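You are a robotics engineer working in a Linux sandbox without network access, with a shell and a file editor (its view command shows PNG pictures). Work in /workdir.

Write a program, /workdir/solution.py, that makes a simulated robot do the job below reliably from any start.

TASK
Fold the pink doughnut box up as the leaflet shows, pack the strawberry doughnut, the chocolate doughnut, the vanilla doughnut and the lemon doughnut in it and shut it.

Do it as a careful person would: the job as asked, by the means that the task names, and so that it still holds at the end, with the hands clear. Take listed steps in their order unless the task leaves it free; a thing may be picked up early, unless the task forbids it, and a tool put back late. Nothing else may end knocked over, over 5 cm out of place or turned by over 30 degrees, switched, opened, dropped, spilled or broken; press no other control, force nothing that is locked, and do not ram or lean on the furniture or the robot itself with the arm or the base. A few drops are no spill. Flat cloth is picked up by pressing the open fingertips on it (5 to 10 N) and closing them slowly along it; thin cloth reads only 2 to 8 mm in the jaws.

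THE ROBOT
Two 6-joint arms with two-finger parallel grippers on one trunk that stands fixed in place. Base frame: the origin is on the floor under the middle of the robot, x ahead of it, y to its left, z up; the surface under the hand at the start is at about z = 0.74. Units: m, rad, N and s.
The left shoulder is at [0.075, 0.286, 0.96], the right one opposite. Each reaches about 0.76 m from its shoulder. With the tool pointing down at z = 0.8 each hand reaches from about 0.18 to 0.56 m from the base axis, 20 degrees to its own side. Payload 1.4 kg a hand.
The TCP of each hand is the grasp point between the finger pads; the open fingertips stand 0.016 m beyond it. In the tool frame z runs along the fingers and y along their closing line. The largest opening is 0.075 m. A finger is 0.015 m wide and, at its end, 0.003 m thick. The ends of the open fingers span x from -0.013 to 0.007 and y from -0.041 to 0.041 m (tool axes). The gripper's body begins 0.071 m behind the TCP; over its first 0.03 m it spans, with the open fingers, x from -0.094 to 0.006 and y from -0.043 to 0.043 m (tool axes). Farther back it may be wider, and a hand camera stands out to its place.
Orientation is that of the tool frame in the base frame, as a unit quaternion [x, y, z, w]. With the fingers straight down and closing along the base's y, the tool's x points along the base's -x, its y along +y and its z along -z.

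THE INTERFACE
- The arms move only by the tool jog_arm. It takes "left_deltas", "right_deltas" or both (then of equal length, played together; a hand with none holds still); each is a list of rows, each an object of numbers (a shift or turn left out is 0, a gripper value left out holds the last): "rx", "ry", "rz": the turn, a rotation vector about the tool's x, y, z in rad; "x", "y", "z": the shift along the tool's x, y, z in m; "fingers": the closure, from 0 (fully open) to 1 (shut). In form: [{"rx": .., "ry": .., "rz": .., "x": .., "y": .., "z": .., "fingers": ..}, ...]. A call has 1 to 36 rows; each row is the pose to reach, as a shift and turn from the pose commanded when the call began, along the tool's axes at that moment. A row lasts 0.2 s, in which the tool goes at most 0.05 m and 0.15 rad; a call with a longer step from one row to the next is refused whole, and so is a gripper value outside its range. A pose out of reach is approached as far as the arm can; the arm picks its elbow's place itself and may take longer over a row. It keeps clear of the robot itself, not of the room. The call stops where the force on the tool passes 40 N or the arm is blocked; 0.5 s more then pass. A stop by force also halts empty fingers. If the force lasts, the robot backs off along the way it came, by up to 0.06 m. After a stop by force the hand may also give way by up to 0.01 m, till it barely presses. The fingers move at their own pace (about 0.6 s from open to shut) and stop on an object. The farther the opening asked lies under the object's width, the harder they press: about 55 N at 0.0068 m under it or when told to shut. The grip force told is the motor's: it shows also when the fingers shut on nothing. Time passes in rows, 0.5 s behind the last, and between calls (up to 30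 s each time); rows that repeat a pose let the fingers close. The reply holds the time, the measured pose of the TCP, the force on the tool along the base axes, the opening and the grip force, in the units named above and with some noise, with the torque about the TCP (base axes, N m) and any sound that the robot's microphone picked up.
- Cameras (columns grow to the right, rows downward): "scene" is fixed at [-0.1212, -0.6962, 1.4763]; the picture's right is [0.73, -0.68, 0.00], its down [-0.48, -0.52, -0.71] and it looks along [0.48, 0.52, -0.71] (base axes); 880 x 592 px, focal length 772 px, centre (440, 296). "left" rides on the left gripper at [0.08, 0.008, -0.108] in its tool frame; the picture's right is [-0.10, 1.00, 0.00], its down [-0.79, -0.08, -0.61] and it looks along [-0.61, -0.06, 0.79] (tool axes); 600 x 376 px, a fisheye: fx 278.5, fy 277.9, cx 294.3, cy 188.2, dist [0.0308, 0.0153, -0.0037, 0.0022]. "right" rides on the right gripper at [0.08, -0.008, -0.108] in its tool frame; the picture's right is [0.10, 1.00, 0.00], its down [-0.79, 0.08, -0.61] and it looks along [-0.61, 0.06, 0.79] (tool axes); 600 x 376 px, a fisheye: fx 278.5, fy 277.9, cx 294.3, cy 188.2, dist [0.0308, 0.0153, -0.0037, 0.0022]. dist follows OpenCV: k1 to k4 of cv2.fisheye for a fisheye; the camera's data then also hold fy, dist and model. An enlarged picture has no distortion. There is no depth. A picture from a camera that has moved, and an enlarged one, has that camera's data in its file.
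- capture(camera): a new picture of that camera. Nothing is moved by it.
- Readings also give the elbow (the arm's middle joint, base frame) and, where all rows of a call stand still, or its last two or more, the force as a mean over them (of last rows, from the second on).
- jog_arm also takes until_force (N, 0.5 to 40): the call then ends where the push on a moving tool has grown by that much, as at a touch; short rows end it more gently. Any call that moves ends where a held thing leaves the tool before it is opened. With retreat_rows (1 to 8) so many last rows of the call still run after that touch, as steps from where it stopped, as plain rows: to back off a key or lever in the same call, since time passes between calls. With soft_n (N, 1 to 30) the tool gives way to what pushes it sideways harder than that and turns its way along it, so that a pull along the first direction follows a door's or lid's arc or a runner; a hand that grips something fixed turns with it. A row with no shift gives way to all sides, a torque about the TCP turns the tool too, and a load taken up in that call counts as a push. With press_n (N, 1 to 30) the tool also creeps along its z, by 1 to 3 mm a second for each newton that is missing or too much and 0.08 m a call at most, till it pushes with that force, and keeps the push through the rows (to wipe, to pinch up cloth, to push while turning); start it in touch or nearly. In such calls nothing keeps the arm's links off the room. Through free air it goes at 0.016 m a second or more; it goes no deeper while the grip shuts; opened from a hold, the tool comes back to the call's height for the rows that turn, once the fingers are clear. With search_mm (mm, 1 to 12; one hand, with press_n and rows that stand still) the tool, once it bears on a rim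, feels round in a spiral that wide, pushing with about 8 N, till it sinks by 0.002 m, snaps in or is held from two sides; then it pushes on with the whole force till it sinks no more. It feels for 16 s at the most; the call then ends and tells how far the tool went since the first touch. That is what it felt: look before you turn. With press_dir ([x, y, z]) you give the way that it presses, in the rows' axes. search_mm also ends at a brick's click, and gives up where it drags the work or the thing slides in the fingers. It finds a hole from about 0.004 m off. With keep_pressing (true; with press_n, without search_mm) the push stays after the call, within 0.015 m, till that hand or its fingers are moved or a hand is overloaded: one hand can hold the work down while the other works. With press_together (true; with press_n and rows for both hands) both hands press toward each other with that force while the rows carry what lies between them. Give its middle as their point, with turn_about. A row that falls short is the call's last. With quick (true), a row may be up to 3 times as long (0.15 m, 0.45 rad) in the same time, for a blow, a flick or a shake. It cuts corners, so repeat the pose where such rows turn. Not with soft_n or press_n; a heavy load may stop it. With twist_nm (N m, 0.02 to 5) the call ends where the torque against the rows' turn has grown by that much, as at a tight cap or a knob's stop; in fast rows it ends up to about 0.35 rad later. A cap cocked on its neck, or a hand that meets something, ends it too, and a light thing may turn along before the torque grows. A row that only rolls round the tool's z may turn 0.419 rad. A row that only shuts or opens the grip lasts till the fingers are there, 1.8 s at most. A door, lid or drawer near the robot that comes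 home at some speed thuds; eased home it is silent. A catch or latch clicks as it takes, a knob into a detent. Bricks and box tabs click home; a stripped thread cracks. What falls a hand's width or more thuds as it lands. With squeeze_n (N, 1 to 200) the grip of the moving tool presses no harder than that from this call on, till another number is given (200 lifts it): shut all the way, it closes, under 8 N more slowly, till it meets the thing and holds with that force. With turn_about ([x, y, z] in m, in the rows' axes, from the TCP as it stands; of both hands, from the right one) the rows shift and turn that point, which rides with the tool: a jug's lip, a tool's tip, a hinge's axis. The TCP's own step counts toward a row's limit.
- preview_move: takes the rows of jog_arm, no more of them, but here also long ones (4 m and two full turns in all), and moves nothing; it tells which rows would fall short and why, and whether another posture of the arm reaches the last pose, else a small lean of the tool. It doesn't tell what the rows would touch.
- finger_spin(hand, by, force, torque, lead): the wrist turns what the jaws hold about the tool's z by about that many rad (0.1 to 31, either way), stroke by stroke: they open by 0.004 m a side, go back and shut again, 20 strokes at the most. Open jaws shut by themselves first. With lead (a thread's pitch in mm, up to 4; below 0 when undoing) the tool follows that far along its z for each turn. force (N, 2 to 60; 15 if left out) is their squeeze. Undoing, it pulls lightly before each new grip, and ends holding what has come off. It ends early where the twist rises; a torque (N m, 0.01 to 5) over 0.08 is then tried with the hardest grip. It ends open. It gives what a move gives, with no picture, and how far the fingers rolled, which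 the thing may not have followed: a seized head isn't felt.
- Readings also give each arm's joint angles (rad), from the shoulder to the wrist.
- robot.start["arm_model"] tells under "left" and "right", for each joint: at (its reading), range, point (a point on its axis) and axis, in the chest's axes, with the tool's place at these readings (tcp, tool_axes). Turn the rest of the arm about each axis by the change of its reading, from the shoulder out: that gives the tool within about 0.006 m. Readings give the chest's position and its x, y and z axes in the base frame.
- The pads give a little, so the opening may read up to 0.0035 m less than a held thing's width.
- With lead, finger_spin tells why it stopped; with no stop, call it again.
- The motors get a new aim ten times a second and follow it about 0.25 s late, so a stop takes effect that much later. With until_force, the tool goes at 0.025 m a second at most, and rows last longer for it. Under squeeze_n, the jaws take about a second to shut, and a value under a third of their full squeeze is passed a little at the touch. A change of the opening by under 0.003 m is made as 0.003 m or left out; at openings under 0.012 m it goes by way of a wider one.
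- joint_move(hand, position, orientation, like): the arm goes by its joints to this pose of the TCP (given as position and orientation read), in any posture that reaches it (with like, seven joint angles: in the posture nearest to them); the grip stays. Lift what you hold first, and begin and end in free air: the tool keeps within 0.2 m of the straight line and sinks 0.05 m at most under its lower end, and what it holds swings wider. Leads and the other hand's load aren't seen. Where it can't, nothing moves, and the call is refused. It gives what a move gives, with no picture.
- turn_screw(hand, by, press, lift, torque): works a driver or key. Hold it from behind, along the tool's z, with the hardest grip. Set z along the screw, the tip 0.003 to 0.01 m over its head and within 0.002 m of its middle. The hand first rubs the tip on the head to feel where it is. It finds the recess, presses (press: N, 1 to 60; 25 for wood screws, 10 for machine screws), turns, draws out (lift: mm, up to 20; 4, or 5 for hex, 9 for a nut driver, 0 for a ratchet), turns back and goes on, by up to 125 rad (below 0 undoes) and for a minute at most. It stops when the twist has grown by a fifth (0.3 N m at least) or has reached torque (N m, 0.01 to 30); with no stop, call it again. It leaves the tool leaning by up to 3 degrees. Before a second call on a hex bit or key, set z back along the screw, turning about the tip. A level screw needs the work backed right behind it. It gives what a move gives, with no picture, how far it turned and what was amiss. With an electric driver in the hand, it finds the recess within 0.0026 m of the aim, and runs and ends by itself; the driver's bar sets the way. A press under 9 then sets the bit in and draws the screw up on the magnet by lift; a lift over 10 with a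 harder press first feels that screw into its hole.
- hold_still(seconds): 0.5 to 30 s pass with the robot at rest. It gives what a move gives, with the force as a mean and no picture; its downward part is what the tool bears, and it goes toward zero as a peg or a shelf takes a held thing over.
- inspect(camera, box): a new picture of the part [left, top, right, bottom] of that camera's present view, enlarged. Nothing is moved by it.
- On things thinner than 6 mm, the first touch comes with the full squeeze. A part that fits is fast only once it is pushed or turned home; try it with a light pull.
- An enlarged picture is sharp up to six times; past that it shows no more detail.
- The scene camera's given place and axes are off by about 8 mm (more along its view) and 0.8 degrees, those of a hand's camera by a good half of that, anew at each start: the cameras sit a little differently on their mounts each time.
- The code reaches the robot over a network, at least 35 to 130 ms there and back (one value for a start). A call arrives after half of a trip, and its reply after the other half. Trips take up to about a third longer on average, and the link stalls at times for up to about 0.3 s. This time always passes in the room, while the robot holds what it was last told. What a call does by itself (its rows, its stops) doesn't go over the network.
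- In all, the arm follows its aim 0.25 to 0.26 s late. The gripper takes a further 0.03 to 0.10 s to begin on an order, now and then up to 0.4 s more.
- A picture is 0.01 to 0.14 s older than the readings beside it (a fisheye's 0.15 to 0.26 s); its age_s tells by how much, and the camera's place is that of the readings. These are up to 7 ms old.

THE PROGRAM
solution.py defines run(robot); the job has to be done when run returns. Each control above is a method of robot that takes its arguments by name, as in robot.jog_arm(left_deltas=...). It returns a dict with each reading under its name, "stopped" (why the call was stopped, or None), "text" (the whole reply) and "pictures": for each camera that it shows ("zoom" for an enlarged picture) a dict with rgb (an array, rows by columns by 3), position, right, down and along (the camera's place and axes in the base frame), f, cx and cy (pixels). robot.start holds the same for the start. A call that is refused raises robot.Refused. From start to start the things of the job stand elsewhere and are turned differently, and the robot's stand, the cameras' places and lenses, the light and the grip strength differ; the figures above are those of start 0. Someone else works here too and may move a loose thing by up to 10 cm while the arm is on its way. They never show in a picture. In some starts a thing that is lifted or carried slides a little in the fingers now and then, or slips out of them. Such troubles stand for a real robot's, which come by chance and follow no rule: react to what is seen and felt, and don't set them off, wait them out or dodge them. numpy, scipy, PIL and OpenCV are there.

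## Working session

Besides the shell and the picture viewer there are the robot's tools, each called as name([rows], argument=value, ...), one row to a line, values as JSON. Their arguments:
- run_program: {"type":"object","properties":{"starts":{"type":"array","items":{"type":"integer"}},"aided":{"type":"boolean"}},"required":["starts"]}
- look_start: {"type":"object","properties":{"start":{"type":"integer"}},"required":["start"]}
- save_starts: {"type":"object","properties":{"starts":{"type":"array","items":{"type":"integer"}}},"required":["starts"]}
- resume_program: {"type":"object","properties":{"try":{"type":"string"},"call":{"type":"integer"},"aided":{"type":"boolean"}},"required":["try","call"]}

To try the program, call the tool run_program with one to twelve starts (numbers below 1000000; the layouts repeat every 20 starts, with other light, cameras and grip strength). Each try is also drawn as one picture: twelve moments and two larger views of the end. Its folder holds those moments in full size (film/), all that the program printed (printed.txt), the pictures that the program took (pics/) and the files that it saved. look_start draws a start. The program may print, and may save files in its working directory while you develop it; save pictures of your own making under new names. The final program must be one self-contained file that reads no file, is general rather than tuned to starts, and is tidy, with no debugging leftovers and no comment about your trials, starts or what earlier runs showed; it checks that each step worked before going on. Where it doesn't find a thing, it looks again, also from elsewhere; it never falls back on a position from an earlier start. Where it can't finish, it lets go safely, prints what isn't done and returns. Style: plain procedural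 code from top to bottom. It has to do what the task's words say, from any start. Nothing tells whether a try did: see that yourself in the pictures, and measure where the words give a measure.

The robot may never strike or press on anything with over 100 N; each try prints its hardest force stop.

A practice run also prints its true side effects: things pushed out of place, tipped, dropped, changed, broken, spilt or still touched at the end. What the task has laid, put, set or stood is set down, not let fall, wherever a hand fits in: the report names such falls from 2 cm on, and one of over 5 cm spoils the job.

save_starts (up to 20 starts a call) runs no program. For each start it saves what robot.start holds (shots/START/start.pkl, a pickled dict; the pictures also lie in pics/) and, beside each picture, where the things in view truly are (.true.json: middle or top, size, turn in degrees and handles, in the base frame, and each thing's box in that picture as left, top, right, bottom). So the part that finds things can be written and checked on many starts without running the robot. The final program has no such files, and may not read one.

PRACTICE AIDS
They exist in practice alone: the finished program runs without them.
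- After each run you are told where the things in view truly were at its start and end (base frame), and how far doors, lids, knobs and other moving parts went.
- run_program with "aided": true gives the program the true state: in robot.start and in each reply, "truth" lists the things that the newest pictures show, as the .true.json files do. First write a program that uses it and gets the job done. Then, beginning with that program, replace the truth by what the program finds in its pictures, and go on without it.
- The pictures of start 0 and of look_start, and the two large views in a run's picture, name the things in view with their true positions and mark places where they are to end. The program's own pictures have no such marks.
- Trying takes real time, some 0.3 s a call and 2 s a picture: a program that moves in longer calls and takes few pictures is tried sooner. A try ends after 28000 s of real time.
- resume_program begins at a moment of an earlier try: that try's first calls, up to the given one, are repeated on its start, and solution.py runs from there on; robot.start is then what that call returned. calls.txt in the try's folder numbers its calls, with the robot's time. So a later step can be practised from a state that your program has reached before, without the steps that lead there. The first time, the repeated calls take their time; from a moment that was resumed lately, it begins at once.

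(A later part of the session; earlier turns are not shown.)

```bash
cd /workdir; ls; wc -l src/*.py dev/*.py; cat mk.sh
```

```text
dev
mk.sh
pics
runs
shots
solution.py
src
start0
  112 src/a_kin.py
   51 src/b_box.py
  107 src/c_model.py
  210 src/d_see.py
  148 src/e_move.py
   36 dev/cal1.py
   35 dev/cal2.py
   18 dev/cal3.py
    5 dev/cal4.py
   27 dev/cal5.py
   18 dev/cal6.py
   70 dev/dbg.py
   17 dev/exp1.py
   22 dev/exp10.py
   19 dev/exp11.py
   33 dev/exp12.py
   29 dev/exp13.py
   48 dev/exp14.py
   30 dev/exp2.py
   28 dev/exp3.py
   23 dev/exp4.py
   24 dev/exp5.py
   29 dev/exp6.py
   33 dev/exp7.py
   29 dev/exp8.py
   22 dev/exp9.py
   49 dev/exp_cal.py
   64 dev/fit0.py
   24 dev/geom0.py
   21 dev/kin0.py
   19 dev/mont.py
   17 dev/plate.py
   19 dev/rect.py
   13 dev/stiff.py
    8 dev/t_fit.py
   13 dev/t_kin.py
   24 dev/tips.py
 1494 total
#!/bin/sh
cd /workdir; cat src/[a-e]_*.py dev/dbg.py "$@" > solution.py; python3 -c "import solution"
```

```bash
cd /workdir; cat src/a_kin.py src/b_box.py src/c_model.py
```

```text
import cv2
import numpy as np
from scipy.spatial.transform import Rotation

HANDS = ("left", "right")
TABLE = 0.74
UP = np.array([0.0, 0.0, 1.0])


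# ---------------------------------------------------------------- frames

def unit(v):
    v = np.asarray(v, float)
    return v / np.linalg.norm(v)


def turn(axis, angle):
    return cv2.Rodrigues(unit(axis) * angle)[0]


def frame(R=np.eye(3), p=(0, 0, 0)):
    T = np.eye(4)
    T[:3, :3], T[:3, 3] = R, p
    return T


def inverse(T):
    return frame(T[:3, :3].T, -T[:3, :3].T @ T[:3, 3])


def apply(T, points):
    return np.asarray(points, float) @ T[:3, :3].T + T[:3, 3]


def twist(v):
    """The frame of a small motion: shift v[:3] and rotation vector v[3:]."""
    return frame(cv2.Rodrigues(np.array(v[3:], float))[0], v[:3])


def untwist(T):
    return np.r_[T[:3, 3], Rotation.from_matrix(T[:3, :3]).as_rotvec()]


def swing(point, axis, angle):
    """The motion that turns about a line."""
    R = turn(axis, angle)
    return frame(R, np.asarray(point) - R @ point)


def on_table(x, y, yaw):
    return frame(turn(UP, yaw), (x, y, TABLE))


# ---------------------------------------------------------------- the arms' kinematics

ARM_BASE = {"left": np.array([0.06, 0.3, 0.96]), "right": np.array([0.06, -0.3, 0.96])}
SHOULDER, UPPER_ARM, WRIST = 0.02, 0.264, 0.074
FOREARM, FOREARM_BEND = np.hypot(0.245, 0.06), np.arctan2(0.06, 0.245)
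WRIST_TO_TCP = np.array([0.044, 0.0, 0.1663])
JOINT_LOW = np.array([-2.5, -1.53, 0.04, -1.53, -1.53, -2.05])
JOINT_HIGH = np.array([2.5, 2.05, 3.05, 1.53, 1.53, 2.05])


def joints_read(reply, hand):
    """The six joint angles, counted alike for both arms."""
    q = reply[hand + "_joint angles"]
    s = 1.0 if hand == "left" else -1.0
    return np.array([-s * q[0], q[1], q[3], q[4], s * (q[5] - np.pi / 2), s * q[6]])


def arm_chain(hand, q):
    """The tool's frame, and a point on each joint's axis with that axis."""
    out = np.array([np.cos(q[0]), np.sin(q[0]), 0.0])
    side = np.array([-out[1], out[0], 0.0])
    lean = (q[1], q[1] + q[2] - FOREARM_BEND, q[1] + q[2] + q[3])
    points = [ARM_BASE[hand], ARM_BASE[hand] + SHOULDER * out]
    for length, angle in zip((UPPER_ARM, FOREARM, WRIST), lean):
        points.append(points[-1] + length * (np.sin(angle) * out + np.cos(angle) * UP))
    link = np.sin(lean[2]) * out + np.cos(lean[2]) * UP
    across = np.cross(link, side)
    z = np.cos(q[4]) * link + np.sin(q[4]) * side
    y = np.cos(q[4]) * side - np.sin(q[4]) * link
    x = -np.cos(q[5]) * across - np.sin(q[5]) * y
    R = np.column_stack([x, np.cross(z, x), z])
    axes = np.array([UP, side, side, side, across, -z])
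    return frame(R, points[-1] + R @ WRIST_TO_TCP), np.array(points + points[-1:]), axes


def forward(hand, q):
    return arm_chain(hand, q)[0]


def backward(hand, T):
    """The joint angles of a tool frame, and the room left to the nearest limit (below 0: out of reach)."""
    R = T[:3, :3]
    w = T[:3, 3] - R @ WRIST_TO_TCP - ARM_BASE[hand]
    q1 = np.arctan2(w[1], w[0])
    out = np.array([np.cos(q1), np.sin(q1), 0.0])
    side = np.array([-out[1], out[0], 0.0])
    q5 = np.arcsin(np.clip(R[:, 2] @ side, -1, 1))
    lean = np.arctan2(R[:, 2] @ out, R[2, 2]) % (2 * np.pi)
    link = np.sin(lean) * out + np.cos(lean) * UP
    y = np.cos(q5) * side - np.sin(q5) * link
    across = -np.cos(lean) * out + np.sin(lean) * UP
    q6 = np.arctan2(-R[:, 0] @ y, -R[:, 0] @ across)
    r, h = (w - WRIST * link) @ out - SHOULDER, w[2] - WRIST * link[2]
    cosine = (r * r + h * h - UPPER_ARM ** 2 - FOREARM ** 2) / (2 * UPPER_ARM * FOREARM)
    bend = np.arccos(np.clip(cosine, -1, 1))
    q2 = np.arctan2(r, h) - np.arctan2(FOREARM * np.sin(bend), UPPER_ARM + FOREARM * np.cos(bend))
    q3 = bend + FOREARM_BEND
    q = np.array([q1, q2, q3, lean - q2 - q3, q5, q6])
    return q, min(np.min(q - JOINT_LOW), np.min(JOINT_HIGH - q), 3.0 * (0.96 - cosine))


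# ---------------------------------------------------------------- the blank
# Box frame: origin on the table under the floor's middle, y to the front wall, x to the far side.

CARD = 0.003


def make_panels():
    """Each panel: its parent, a point on its crease, the way out from the crease, its flat outline."""
    def mirrored(half):
        return half + [(-x, y) for x, y in half[::-1]]

    table = {
        "floor": (None, (0, 0), (0, 1), mirrored([(91.5, -96.5), (91.5, 96.5)])),
        "front": ("floor", (0, 96.5), (0, 1), mirrored([(90.5, 96.5), (92.3, 101), (92.3, 144.6)])),
        "top": ("front", (0, 144.6), (0, 1), mirrored([(88.3, 144.6), (88.3, 151.3)])),
        "inner": ("top", (0, 151.3), (0, 1), mirrored(
            [(88.4, 151.3), (85.4, 196.2), (67.6, 196.2), (65.9, 199.1), (34.5, 199.1), (32.8, 196.2)])),
        "back": ("floor", (0, -96.5), (0, -1), mirrored([(90.8, -144.5), (90.8, -96.5)])),
        "lid": ("back", (0, -144.5), (0, -1), mirrored([(87.3, -326.6), (87.3, -144.5)])),
        "flap": ("lid", (0, -326.6), (0, -1), mirrored([(70.5, -365.8), (81.8, -326.6)])),
    }
    for name, s in (("near", -1), ("far", 1)):
        for part, parent, point, way, outline in (
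                ("side", "floor", (91.5, 0), (1, 0), [(91.5, -93.1), (138.9, -93.1), (138.9, 93.1), (91.5, 93.1)]),
                ("front ear", name + " side", (116, 93.1), (0, 1),
                 [(94.4, 93.1), (137, 93.1), (137, 132.5), (127.1, 152.1), (94.4, 152.1)]),
                ("back ear", name + " side", (116, -93.1), (0, -1),
                 [(94.4, -147.7), (127.2, -147.7), (137, -128), (137, -93.1), (94.4, -93.1)]),
                ("wing", "lid", (87.3, -235), (1, 0),
                 [(87.3, -319.3), (126.6, -303.7), (126.6, -193.5), (118.6, -178), (111.1, -166.2), (102.9, -157.4),
                  (94.4, -151.5), (87.3, -150.2)])):
            table[name + " " + part] = (parent, (s * point[0], point[1]), (s * way[0], way[1]),
                                        [(s * x, y) for x, y in outline][::s])
    return {name: {"parent": parent, "point": np.r_[np.array(point) / 1000, CARD / 2], "way": np.r_[way, 0.0],
                   "axis": np.cross(np.r_[way, 0.0], UP), "outline": np.array(outline, float) / 1000}
            for name, (parent, point, way, outline) in table.items()}


PANELS = make_panels()
SLOTS = [np.array([(s * 31.9, 87.8), (s * 31.9, 92), (s * 68.5, 92), (s * 68.5, 87.8)][::s]) / 1000 for s in (-1, 1)]


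def panel_frames(angles):
    """For each panel the motion from its flat place to its folded one, in the box frame."""
    frames = {"floor": np.eye(4)}
    for name, panel in PANELS.items():
        if panel["parent"]:
            frames[name] = frames[panel["parent"]] @ swing(panel["point"], panel["axis"], angles.get(name, 0.0))
    return frames


# ---------------------------------------------------------------- what is known of the arms, cameras and box
# One estimate with its covariance holds each arm's errors, the cameras' mounts, the box's place and its creases.

CREASES = [name for name in PANELS if name != "floor"]
ARM_AT = {"left": 0, "right": 30}
SCENE_AT, BOX_AT, CREASE_AT = 60, 66, 69
# For each joint: zero error, camera mount, sag under load, play under load, play against the motor.
ARM_GUESS = np.r_[np.zeros(12), 0, 1.5, 0.3, 6, 5, 5, 0, 0, 0, 2, 1.5, 3, -3, -1.2, 0, -0.5, -1, -1] / 1000
ARM_DOUBT = np.r_[10, 30, 30, 40, 40, 40, 3, 3, 5, 8, 8, 8, 0.1, 1, 1.5, 4, 6, 6,
                  0.1, 0.1, 0.1, 1.5, 1.5, 3, 1.5, 0.7, 0.7, 0.7, 1, 1] / 1000
STIFFNESS = np.array([80.0, 80.0, 80.0, 40.0, 10.0, 10.0])
TIP = 0.016


def camera_frame(picture):
    U, _, V = np.linalg.svd(np.column_stack([picture["right"], picture["down"], picture["along"]]))
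    return frame(U @ V, picture["position"])


def tool_read(reply, hand):
    return frame(Rotation.from_quat(reply[hand + "_orientation"]).as_matrix(), reply[hand + "_position"])


def new_state(robot):
    start = robot.start
    doubt = np.r_[ARM_DOUBT, ARM_DOUBT, 0.007, 0.007, 0.012, [0.012] * 3, 0.1, 0.1, 0.5, [0.002] * len(CREASES)]
    S = {"robot": robot, "x": np.r_[ARM_GUESS, ARM_GUESS, np.zeros(9 + len(CREASES))], "P": np.diag(doubt ** 2),
         "q": {}, "aim": {}, "width": {}, "mount": {}, "drag": {}, "way": {}}
    note_readings(S, start)
    for hand in HANDS:
        S["aim"][hand] = S["q"][hand].copy()
        S["mount"][hand] = inverse(tool_read(start, hand)) @ camera_frame(start["pictures"][hand])
        S["drag"][hand] = np.array([np.zeros(6), np.ones(6)])
        S["way"][hand] = np.zeros(6)
    return S


def note_readings(S, reply):
    S["reply"] = reply
    for hand in HANDS:
        q = joints_read(reply, hand)
        T, points, axes = arm_chain(hand, q)
        J = np.c_[np.cross(axes, T[:3, 3] - points) / 0.0002, axes / 0.0015].T
        miss = np.r_[(reply[hand + "_position"] - T[:3, 3]) / 0.0002,
                     untwist(tool_read(reply, hand) @ inverse(T))[3:] / 0.0015]
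        S["q"][hand] = q + np.linalg.solve(J.T @ J + np.eye(6) / 0.0015 ** 2, J.T @ miss)
        S["width"][hand] = reply[hand + "_grip_width"]


def joint_torques(hand, q, point, force):
    """The torques about the joints of a force that acts at a point of the tool."""
    T, points, axes = arm_chain(hand, q)
    return np.sum(axes * np.cross(apply(T, point) - points, force), axis=1)


def weight_torques(hand, q):
    T, points, axes = arm_chain(hand, q)
    centres = np.array([(points[1] + points[2]) / 2, (points[2] + points[3]) / 2, 0.3 * points[3] + 0.7 * points[4],
                        apply(T, (-0.044, 0, -0.16)), apply(T, (-0.04, 0, -0.085))])
    weights = 9.81 * np.array([1.2, 1.0, 0.45, 0.4, 0.55])
    arms = np.einsum("jk,jlk->jl", axes, np.cross(centres[None] - points[:, None], -UP))
    return np.sum(arms * weights * (np.arange(2, 7)[None] > np.arange(6)[:, None]), axis=1)


def joint_errors(errors, load, lead):
    """How far the links lie from the motors' readings, under this load and with the aim leading by so much."""
    return (errors[:6] + errors[12:18] * load + errors[18:24] * np.tanh(load / 0.05)
            + errors[24:30] * np.tanh(lead / 0.005))


def arm_errors(S, hand):
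    return S["x"][ARM_AT[hand]:ARM_AT[hand] + 30]


def true_joints(S, hand):
    q = S["q"][hand]
    return q + joint_errors(arm_errors(S, hand), weight_torques(hand, q), S["aim"][hand] - q)


def true_tool(S, hand):
    return forward(hand, true_joints(S, hand))


def box_frame(S):
    return on_table(*S["x"][BOX_AT:BOX_AT + 3])


def crease_angles(S):
    return dict(zip(CREASES, S["x"][CREASE_AT:]))


def expect(S, index, value, doubt):
    """Replace what is known of one number by a guess."""
    S["x"][index] = value
    S["P"][index, :] = S["P"][:, index] = 0.0
    S["P"][index, index] = doubt ** 2


def expect_crease(S, name, degrees, doubt):
    expect(S, CREASE_AT + CREASES.index(name), np.radians(degrees), np.radians(doubt))


def box_may_have_moved(S, shift):
    for k, doubt in enumerate((shift, shift, 6 * shift)):
        S["P"][BOX_AT + k, BOX_AT + k] += doubt ** 2
```

```bash
cd /workdir; cat src/d_see.py src/e_move.py dev/dbg.py
```

```text
# ---------------------------------------------------------------- seeing the box

def project(picture, points):
    """Pixels of points that are given in the camera's frame."""
    x, y, z = points[..., 0], points[..., 1], points[..., 2]
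    if picture.get("model") == "fisheye":
        r = np.hypot(x, y) + 1e-12
        t = np.arctan2(r, z)
        scale = t * np.polyval(np.r_[picture["dist"][::-1], 1.0], np.minimum(t, 1.5) ** 2) / r
    else:
        scale = 1 / np.maximum(z, 1e-3)
    return np.stack([picture["cx"] - 0.5 + picture["f"] * scale * x,
                     picture["cy"] - 0.5 + picture.get("fy", picture["f"]) * scale * y], axis=-1)


def sample(image, pixels):
    """The image's values at these pixels, and zero outside."""
    pixels = np.clip(pixels, -100, 3000).astype(np.float32)
    flat = pixels.reshape(len(pixels), -1, 2)
    return cv2.remap(image, flat[..., 0], flat[..., 1], cv2.INTER_LINEAR).reshape(pixels.shape[:-1])


def inside_outline(outline, points, margin=0.0):
    hull = cv2.convexHull(np.float32(outline))[:, 0].astype(float)
    edges = np.roll(hull, -1, axis=0) - hull
    normals = np.c_[edges[:, 1], -edges[:, 0]] / np.linalg.norm(edges, axis=1)[:, None]
    return np.all(points[..., :2] @ normals.T - np.sum(hull * normals, axis=1) < margin, axis=-1)


def make_rim():
    """Points along the card's cut edges: panel, flat place, outward normal."""
    rim = []
    for index, (name, panel) in enumerate(PANELS.items()):
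        for outline in [panel["outline"]] + (SLOTS if name == "floor" else []):
            for a, b in zip(outline, np.roll(outline, -1, axis=0)):
                length = np.linalg.norm(b - a)
                normal = np.array([b[1] - a[1], a[0] - b[0]]) / length
                count = int(length / 0.004)
                for k in range(count):
                    p = a + (b - a) * (k + 0.5) / count
                    joined = [other for key, other in PANELS.items()
                              if (other["parent"] == name or key == panel["parent"])
                              and inside_outline(other["outline"], p + 0.001 * normal)]
                    if not joined:
                        rim.append(np.r_[index, p, 0, normal, 0])
    rim = np.array(rim)
    return rim[:, 0].astype(int), rim[:, 1:4], rim[:, 4:7]


RIM_PANEL, RIM_POINT, RIM_NORMAL = make_rim()
CARRIES = np.eye(len(PANELS), dtype=bool)
for _child, _panel in enumerate(PANELS.values()):
    if _panel["parent"]:
        CARRIES[:, _child] |= CARRIES[:, list(PANELS).index(_panel["parent"])]


def first_hit(frames, eye, points):
    """Along the rays from the eye through the points: the share of the way to the first panel met, and its index."""
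    share, hit = np.full(len(points), np.inf), np.full(len(points), -1)
    for index, (name, panel) in enumerate(PANELS.items()):
        back = inverse(frames[name])
        e, p = apply(back, eye), apply(back, points)
        for face in (0.0, CARD):
            t = (face - e[2]) / np.where(np.abs(p[:, 2] - e[2]) < 1e-9, 1e-9, p[:, 2] - e[2])
            spot = e + t[:, None] * (p - e)
            meets = (t > 0) & (t < share) & inside_outline(panel["outline"], spot)
            if name == "floor":
                meets &= ~(inside_outline(SLOTS[0], spot) | inside_outline(SLOTS[1], spot))
            share[meets], hit[meets] = t[meets], index
    return share, hit


def visible_rim(angles, eye):
    """The rim points at which, seen from the eye, the pink face ends against something that is not pink."""
    frames = panel_frames(angles)
    F = np.array(list(frames.values()))[RIM_PANEL]
    R = F[:, :3, :3]
    normal, face = np.einsum("nij,nj->ni", R, RIM_NORMAL), R[:, :, 2]
    point = np.einsum("nij,nj->ni", R, RIM_POINT) + F[:, :3, 3]
    from_top = np.sum((eye - point) * face, axis=1) > CARD / 2
    flat = RIM_POINT + np.outer(from_top * CARD, UP)
    point += face * (from_top * CARD)[:, None]
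    distance = np.linalg.norm(eye - point, axis=1)
    sight = (eye - point) / distance[:, None]
    tangent = np.cross(face, normal)
    across = np.cross(tangent, sight)
    across *= (np.sign(np.sum(across * normal, axis=1)) / np.linalg.norm(across, axis=1))[:, None]
    clear = first_hit(frames, eye, point - 0.002 * normal)[0] > 1 - 0.002 / distance
    clear &= first_hit(frames, eye, point + 0.001 * across)[0] > 1 - 0.004 / distance
    bare = (first_hit(frames, eye, point + 0.0035 * across)[1] < 0) | (np.sum(sight * normal, axis=1) > 0.5)
    keep = clear & bare & (np.abs(np.sum(sight * face, axis=1)) > 0.15)
    return RIM_PANEL[keep], flat[keep], RIM_NORMAL[keep]


def pinkness(picture):
    """How pink each pixel is, and where the dark robot hides the view."""
    rgb = picture["rgb"].astype(np.float32)
    pink = cv2.GaussianBlur((rgb[..., 0] + rgb[..., 2]) / 2 - rgb[..., 1], (0, 0), 0.6)
    bright = cv2.GaussianBlur(rgb.max(axis=2), (0, 0), 1.0)
    card = np.median(bright[pink >= np.percentile(pink, 97)])
    dark = cv2.morphologyEx(np.uint8(bright < 0.42 * card), cv2.MORPH_OPEN, np.ones((7, 7)))
    seen = cv2.erode(1 - dark, np.ones((9, 9)), borderValue=0)
    return pink / np.percentile(pink, 97), seen.astype(np.float32)


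def camera_model(S, camera, picture):
    """A function that gives the camera's true frame for an estimate."""
    if camera == "scene":
        return lambda x: camera_frame(picture) @ twist(x[SCENE_AT:SCENE_AT + 6])
    q = S["q"][camera]
    load, lead = weight_torques(camera, q), S["aim"][camera] - q

    def true_frame(x):
        errors = x[ARM_AT[camera]:ARM_AT[camera] + 30]
        return forward(camera, q + joint_errors(errors, load, lead)) @ S["mount"][camera] @ twist(errors[6:12])
    return true_frame


def fit_box(S, camera, picture, reach=12):
    """Update the estimate by the card's edges in a picture; gives the share of them that was found."""
    pink, seen = pinkness(picture)
    true_frame = camera_model(S, camera, picture)
    size = len(S["x"])
    shake = np.r_[[0.0005] * 3, [0.002] * 3] * (0.1 if camera == "scene" else 1.0)
    prior = np.linalg.inv(np.block([[S["P"], np.zeros((size, 6))], [np.zeros((6, size)), np.diag(shake ** 2)]]))
    guess = np.r_[S["x"], np.zeros(6)]
    x = guess.copy()
    own = range(SCENE_AT, SCENE_AT + 6) if camera == "scene" else range(ARM_AT[camera], ARM_AT[camera] + 30)
    placing = np.r_[own, BOX_AT:BOX_AT + 3, size:size + 6]

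    def view(x):
        return inverse(true_frame(x) @ twist(x[size:])) @ on_table(*x[BOX_AT:BOX_AT + 3])

    for radius in [r for r in (40, 28, 18, 12, 8, 5, 3, 3) if r <= reach]:
        V = view(x)
        angles = dict(zip(CREASES, x[CREASE_AT:size]))
        panel, flat, normal = visible_rim(angles, inverse(V)[:3, 3])
        frames = V @ np.array(list(panel_frames(angles).values()))
        R = frames[panel, :3, :3]
        points = np.einsum("nij,nj->ni", R, flat) + frames[panel, :3, 3]
        pixels = project(picture, points)
        slope = np.stack([project(picture, points + 1e-5 * e) - pixels for e in np.eye(3)], axis=-1) / 1e-5
        along = np.einsum("nij,njk,nk->ni", slope, R, np.cross(UP, normal))
        out = np.c_[along[:, 1], -along[:, 0]] / np.linalg.norm(along, axis=1)[:, None]
        out *= np.sign(np.einsum("ni,nij,njk,nk->n", out, slope, R, normal))[:, None]
        steps = np.arange(-radius - 2, radius + 2.1, 0.5)
        line = pixels[:, None] + steps[None, :, None] * out[:, None]
        values, clear = sample(pink, line), sample(seen, line)
        fall = (values[:, :-4] - values[:, 4:]) * (clear[:, 2:-2] > 0.9)
        fall = (fall[:, :-2] + fall[:, 1:-1] + fall[:, 2:]) / 3
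        steps = steps[3:-3]
        best = np.clip(np.argmax(fall * np.exp(-0.5 * (steps / radius) ** 2), axis=1), 1, len(steps) - 2)
        a, b, c = (fall[np.arange(len(best)), best + k] for k in (-1, 0, 1))
        miss = steps[best] + np.clip(0.25 * (a - c) / np.minimum(a - 2 * b + c, -1e-6), -0.5, 0.5)
        shown = (clear[:, clear.shape[1] // 2] > 0.9) & (np.hypot(points[:, 0], points[:, 1]) < 2.2 * points[:, 2])
        found = shown & (b > 0.2)
        pull = np.einsum("ni,nij->nj", out, slope)
        J = np.zeros((len(points), size + 6))
        shifts = np.array([untwist(view(x + 1e-6 * np.eye(size + 6)[k]) @ inverse(V)) / 1e-6 for k in placing])
        J[:, placing] = np.c_[pull, np.cross(points, pull)] @ shifts.T
        for k, name in enumerate(CREASES):
            F = frames[k + 1]
            moves = np.cross(F[:3, :3] @ PANELS[name]["axis"], points - apply(F, PANELS[name]["point"]))
            J[:, CREASE_AT + k] = np.sum(pull * moves, axis=1) * CARRIES[k + 1, panel]
        step = np.zeros(size + 6)
        for scale in (radius, radius / 2, radius / 4, radius / 6, radius / 6):
            weight = found / (1 + ((miss - J @ step) / max(scale, 0.7)) ** 2) ** 2
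            noise = max(0.7, scale) ** 2
            H = prior + J.T @ (J * weight[:, None]) / noise
            step = np.linalg.solve(H, J.T @ (weight * miss) / noise - prior @ (x - guess))
        x += step
    S["x"], S["P"] = x[:size], np.linalg.inv(H)[:size, :size]
    S["dbg"] = (pixels, weight, shown, panel)
    return np.sum(weight > 0.3) / max(np.sum(shown), 30)


def look(S, camera, reach=12):
    picture = S["robot"].capture(camera=camera)["pictures"][camera]
    return fit_box(S, camera, picture, reach)


def fit_fingertips(S, hand):
    """Update the camera's mount by where the open or shut fingertips show."""
    picture = S["robot"].inspect(camera=hand, box=[200, 90, 400, 230])["pictures"]["zoom"]
    bright = picture["rgb"].max(axis=2)
    dark = cv2.morphologyEx(np.uint8(bright < 0.55 * np.median(bright[:280])), cv2.MORPH_OPEN, np.ones((5, 5)))
    labels = cv2.connectedComponents(dark)[1]
    half = S["width"][hand] / 2 + 0.002
    at = ARM_AT[hand] + 6
    for y in ((-half, half) if half > 0.005 else (0.0,)):
        def pixel(mount):
            return project(picture, apply(inverse(S["mount"][hand] @ twist(mount)), (0.005, y, TIP)))
        mount = S["x"][at:at + 6]
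        guess = pixel(mount)
        rows, columns = np.nonzero(np.isin(labels, np.setdiff1d(labels[-1], [0])))
        near = (np.abs(columns - guess[0]) < 60) & (np.abs(rows - guess[1]) < 70)
        if near.sum() < 200:
            return False
        top = rows[near].min()
        miss = np.array([columns[near & (rows < top + 6)].mean(), top]) - guess
        J = np.zeros((2, len(S["x"])))
        J[:, at:at + 6] = np.column_stack([(pixel(mount + 1e-6 * e) - guess) / 1e-6 for e in np.eye(6)])
        spread = J @ S["P"] @ J.T + 1.5 ** 2 * np.eye(2)
        if miss @ np.linalg.solve(spread, miss) > 25:
            return False
        gain = S["P"] @ J.T @ np.linalg.inv(spread)
        S["x"], S["P"] = S["x"] + gain @ miss, S["P"] - gain @ spread @ gain.T
    return True


# ---------------------------------------------------------------- moving

def tool_pose(point, fingers, front, spot=(0.0, 0.0, TIP)):
    """The tool frame with this spot of it at the point, its z along `fingers` and its x toward `front`."""
    z = unit(fingers)
    y = unit(np.cross(z, front))
    R = np.column_stack([np.cross(y, z), y, z])
    return frame(R, np.asarray(point) - R @ spot)


def friction(load):
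    """How far the aim has to lead each joint to move it."""
    return np.array([4, 5, 5, 12, 13, 10]) / 1000 + np.array([0, 1.8, 2.6, 2, 0, 0]) * np.abs(load) / 1000


def motor_angles(S, hand, T, way):
    """The readings at which the tool truly has this frame, and the load on the joints there."""
    q = backward(hand, T)[0]
    load = weight_torques(hand, q)
    return q - joint_errors(arm_errors(S, hand), load, 0.01 * way), load


def aims_for(S, hand, poses, pushes=None):
    """The joint aims that lead the soft arm along these true frames, pushing with these forces at the tip."""
    bias, scale = S["drag"][hand]
    way, before, aims = S["way"][hand], true_joints(S, hand), []
    for k, T in enumerate(poses):
        q = backward(hand, T)[0]
        way = np.clip(way + (q - before) / 0.003, -1, 1)
        before = q
        q, load = motor_angles(S, hand, T, way)
        aim = q + bias + 0.9 * way * scale * friction(load)
        if pushes is not None:
            torques = joint_torques(hand, q, (0, 0, TIP), pushes[k])
            aim += torques * (1 / STIFFNESS + arm_errors(S, hand)[12:18])
        aims.append(aim)
    S["way"][hand] = way
    return aims


def play(S, aims, widths=None, **options):
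    """Send joint aims and openings, row by row, with more rows where a step is too long."""
    widths = widths or {}
    count = max(len(rows) for rows in aims.values())
    steps, last = [], {hand: S["aim"][hand] for hand in aims}
    for k in range(count):
        goal = {hand: rows[min(k, len(rows) - 1)] for hand, rows in aims.items()}
        moves = [untwist(inverse(forward(hand, last[hand])) @ forward(hand, goal[hand])) for hand in aims]
        parts = int(max(max(np.linalg.norm(v[:3]) / 0.042, np.linalg.norm(v[3:]) / 0.135) for v in moves)) + 1
        steps += [(k, {hand: last[hand] + (goal[hand] - last[hand]) * (i + 1) / parts for hand in aims})
                  for i in range(parts)]
        last = goal
    for first in range(0, len(steps), 36):
        chunk, deltas = steps[first:first + 36], {}
        for hand in aims:
            back = inverse(forward(hand, S["aim"][hand]))
            rows = deltas[hand + "_deltas"] = []
            for k, goal in chunk:
                rows.append(dict(zip(("x", "y", "z", "rx", "ry", "rz"),
                                     untwist(back @ forward(hand, goal[hand])).tolist())))
                if hand in widths:
                    width = np.ravel(widths[hand])
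                    rows[-1]["fingers"] = float(np.clip(1 - width[min(k, len(width) - 1)] / 0.075, 0, 1))
            S["aim"][hand] = chunk[-1][1][hand]
        reply = S["robot"].jog_arm(**deltas, **options)
        note_readings(S, reply)
        if reply["stopped"]:
            print("stopped:", reply["stopped"])
            if "commanded pose is now" in reply["stopped"]:
                for hand in aims:
                    S["aim"][hand], S["way"][hand] = S["q"][hand].copy(), np.zeros(6)
            return False
    return True


def between(A, B, count):
    """Frames from A, left out, to B; the fingertip goes straight."""
    spin = untwist(inverse(A) @ B)[3:]
    a, b = apply(A, (0, 0, TIP)), apply(B, (0, 0, TIP))
    poses = []
    for share in np.arange(1, count + 1) / count:
        R = A[:3, :3] @ cv2.Rodrigues(spin * share)[0]
        poses.append(frame(R, a + share * (b - a) - TIP * R[:, 2]))
    return poses


def follow(S, hand, poses, width=None, pushes=None, rest=1, **options):
    aims = aims_for(S, hand, poses, pushes)
    return play(S, {hand: aims + aims[-1:] * rest}, None if width is None else {hand: width}, **options)


def glide(S, hand, T, width=None, speed=0.08, rest=2):
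    """Go straight to a true frame."""
    now = true_tool(S, hand)
    v = untwist(inverse(now) @ T)
    count = int(max(np.linalg.norm(v[:3]) / (0.2 * speed), np.linalg.norm(v[3:]) / 0.1)) + 1
    return follow(S, hand, between(now, T, count), width, rest=rest)


def swing_arms(S, goals, widths=None):
    """Go by the joints to these true joint angles."""
    aims = {}
    for hand, goal in goals.items():
        now = true_joints(S, hand)
        v = untwist(inverse(forward(hand, now)) @ forward(hand, goal))
        count = int(max(np.linalg.norm(v[:3]) / 0.035, np.linalg.norm(v[3:]) / 0.12, np.abs(goal - now).max() / 0.12)) + 1
        shares = np.r_[np.arange(1, count + 1) / (count + 0.3), 1, 1]
        aims[hand] = aims_for(S, hand, [forward(hand, now + share * (goal - now)) for share in shares])
    return play(S, aims, widths)


def learn_friction(S, hand):
    """Fit the friction to how far the joints lag behind their aims after a free move."""
    q, way = S["q"][hand], S["way"][hand]
    bias, scale = S["drag"][hand]
    size = friction(weight_torques(hand, q))
    miss = (S["aim"][hand] - q - bias - way * scale * size) * (np.abs(way) > 0.99)
    S["drag"][hand] = np.array([bias + 0.15 * miss, np.clip(scale + 0.15 * miss * way / size, 0.4, 2.0)])


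def settle(S, hand, T, within=0.0012, tries=3):
    """Correct the aim, in free air, till the fingertip is where this frame has it."""
    for _ in range(tries):
        if np.linalg.norm(apply(true_tool(S, hand), (0, 0, TIP)) - apply(T, (0, 0, TIP))) < within:
            return True
        q, lead = S["q"][hand], S["aim"][hand] - S["q"][hand]
        miss = backward(hand, T)[0] - true_joints(S, hand)
        bias, scale = S["drag"][hand]
        way = np.sign(miss)
        needed = bias + 0.9 * way * scale * friction(weight_torques(hand, q))
        aim = q + miss + way * np.maximum(way * lead, way * needed)
        moves = np.abs(miss) > 0.0015
        S["way"][hand] = np.where(moves, way, S["way"][hand])
        play(S, {hand: [np.where(moves, aim, S["aim"][hand])] * 2})
    return False


def find_aim(S, hand):
    """After a stop, in free air: the true aim lies midway between where the joints rest from either side."""
    home, lags = S["aim"][hand].copy(), []
    step = np.array([0.02, -0.06, -0.05, 0.04, 0.04, 0.04])
    for aim in (home + step, home):
        play(S, {hand: [aim] * 3})
        lags.append(S["q"][hand] - aim)
    S["aim"][hand] = home + np.mean(lags, axis=0) + S["drag"][hand][0]
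    S["way"][hand] = -np.sign(step)


# ---- dev helpers
import pickle
np.set_printoptions(precision=1, suppress=True, linewidth=200)
def keep(S, name='S'):
    pickle.dump({k: v for k, v in S.items() if k not in ('robot', 'reply', 'dbg')}, open(name + '.pkl', 'wb'))
def truth(S, r=None):
    r = r or S['robot'].capture(camera='scene')
    d = {}
    for t in r.get('truth', []):
        n = t['name'].replace('pink doughnut box', '').strip() or 'box'
        n = n.replace('right', 'near').replace('left', 'far').replace(' wall', '').replace('wall ', '').replace('lid ', '')
        d[n] = t
    return d
def tell(S, label='', r=None):
    d = truth(S, r)
    b = d.get('box')
    print('%.0f' % S['reply']['time'], label, {k: v['now'] for k, v in d.items() if abs(v.get('now', 0)) > 0.5},
          (b['centre'], round((b['yaw'] + 360) % 360 - 180, 1), b['tilt']) if b else '')
    return d
def snap(S, point=(0, 0, 0.03), half=0.13):
    c = S.setdefault('scene0', {k: v for k, v in S['robot'].start['pictures']['scene'].items() if k != 'rgb'}) if 'scene0' not in S else S['scene0']
    P = apply(inverse(camera_frame(c)), apply(box_frame(S), point)); u, v = project(c, P); h = c['f'] * half / P[2]
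    return S['robot'].inspect(camera='scene', box=[int(max(0, u - 1.486 * h)), int(max(0, v - h)), int(min(880, u + 1.486 * h)), int(min(592, v + h))])
def tip(S, hand, spot=(0, 0, TIP)):
    return 1000 * apply(inverse(box_frame(S)) @ true_tool(S, hand), spot)
def BP(S, point, fingers, front, spot=(0.0, 0.0, TIP)):
    return box_frame(S) @ tool_pose(np.array(point) / 1000, fingers, front, spot)
def lean(degrees, toward):
    """finger direction when the hand's top leans toward this horizontal direction"""
    a = np.radians(degrees)
    return -np.cos(a) * UP - np.sin(a) * unit(np.r_[toward, 0.0])
def init_truth(S):
    t = truth(S, S['robot'].start)['box']
    for k, (v, s) in enumerate(zip((*t['centre'][:2], np.radians((t['yaw'] + 360) % 360 - 180)), (0.01, 0.01, 0.03))):
        expect(S, BOX_AT + k, v, s)
PARK = {'left': np.array([-0.3, 0.1, 1.5, 1.4, 0, 0]), 'right': np.array([-0.3, 0.1, 1.5, 1.4, 0, 0])}
def calibrate(S):
    for h in HANDS:
        print(h, fit_box(S, h, S['robot'].start['pictures'][h], 40))
    print('scene', fit_box(S, 'scene', S['robot'].start['pictures']['scene'], 28))
    for h, s in (('left', 1), ('right', -1)):
        o = 'left' if h == 'right' else 'right'
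        swing_arms(S, {o: PARK[o]})
        for k, (p, f, x) in enumerate((((0, 60 * s, 130), lean(20, (0, s)), (-1, 0, 0)), ((-30, 60 * s, 90), lean(30, (-1, s)), (0, s, 0)), ((20, 40 * s, 80), lean(30, (.3, s)), (.7, s, 0)), ((-60, 40 * s, 70), lean(25, (-1, s * .5)), (-1, -.2 * s, 0)))):
            q, room = backward(h, BP(S, p, f, x))
            if room < 0.05:
                print('no reach', h, k); continue
            swing_arms(S, {h: q}, {h: 0.075 if k < 3 else 0.0}); learn_friction(S, h)
            before = tip(S, h)
            print(h, k, 'miss', before - p, '%.2f' % look(S, h, 28), tip(S, h) - before, fit_fingertips(S, h) if k in (1, 3) else '')
        print(arm_errors(S, h)[:12] * 1000, S['drag'][h] * [[1000], [1]])
    print(S['x'][BOX_AT:BOX_AT + 3] * 1000)
def load(robot, path):
    S = pickle.load(open('/workdir/runs/' + path, 'rb')); S['robot'] = robot; S['reply'] = robot.start
    return S
def cal2(S):
    S['scene0'] = {k: v for k, v in S['robot'].start['pictures']['scene'].items() if k != 'rgb'}
    calibrate(S)
def resync(S, h, lift=0.05):
    note_readings(S, S['robot'].start); S['aim'][h] = S['q'][h].copy()
    glide(S, h, frame(p=(0, 0, lift)) @ true_tool(S, h))
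    for k in range(2):
        a = S['aim'][h].copy(); find_aim(S, h); print('resync', 1000 * (S['aim'][h] - a))
def press(S, h, T, force, width=None):
    up = frame(p=(0, 0, 0.02)) @ T
    swing_arms(S, {h: backward(h, frame(p=(0, 0, 0.05)) @ T)[0]}, None if width is None else {h: width})
    poses = between(true_tool(S, h), up, 2) + between(up, T, 4) + [T] * 2
    follow(S, h, poses, pushes=[np.zeros(3)] * 6 + [-force / 2 * UP, -force * UP])
```

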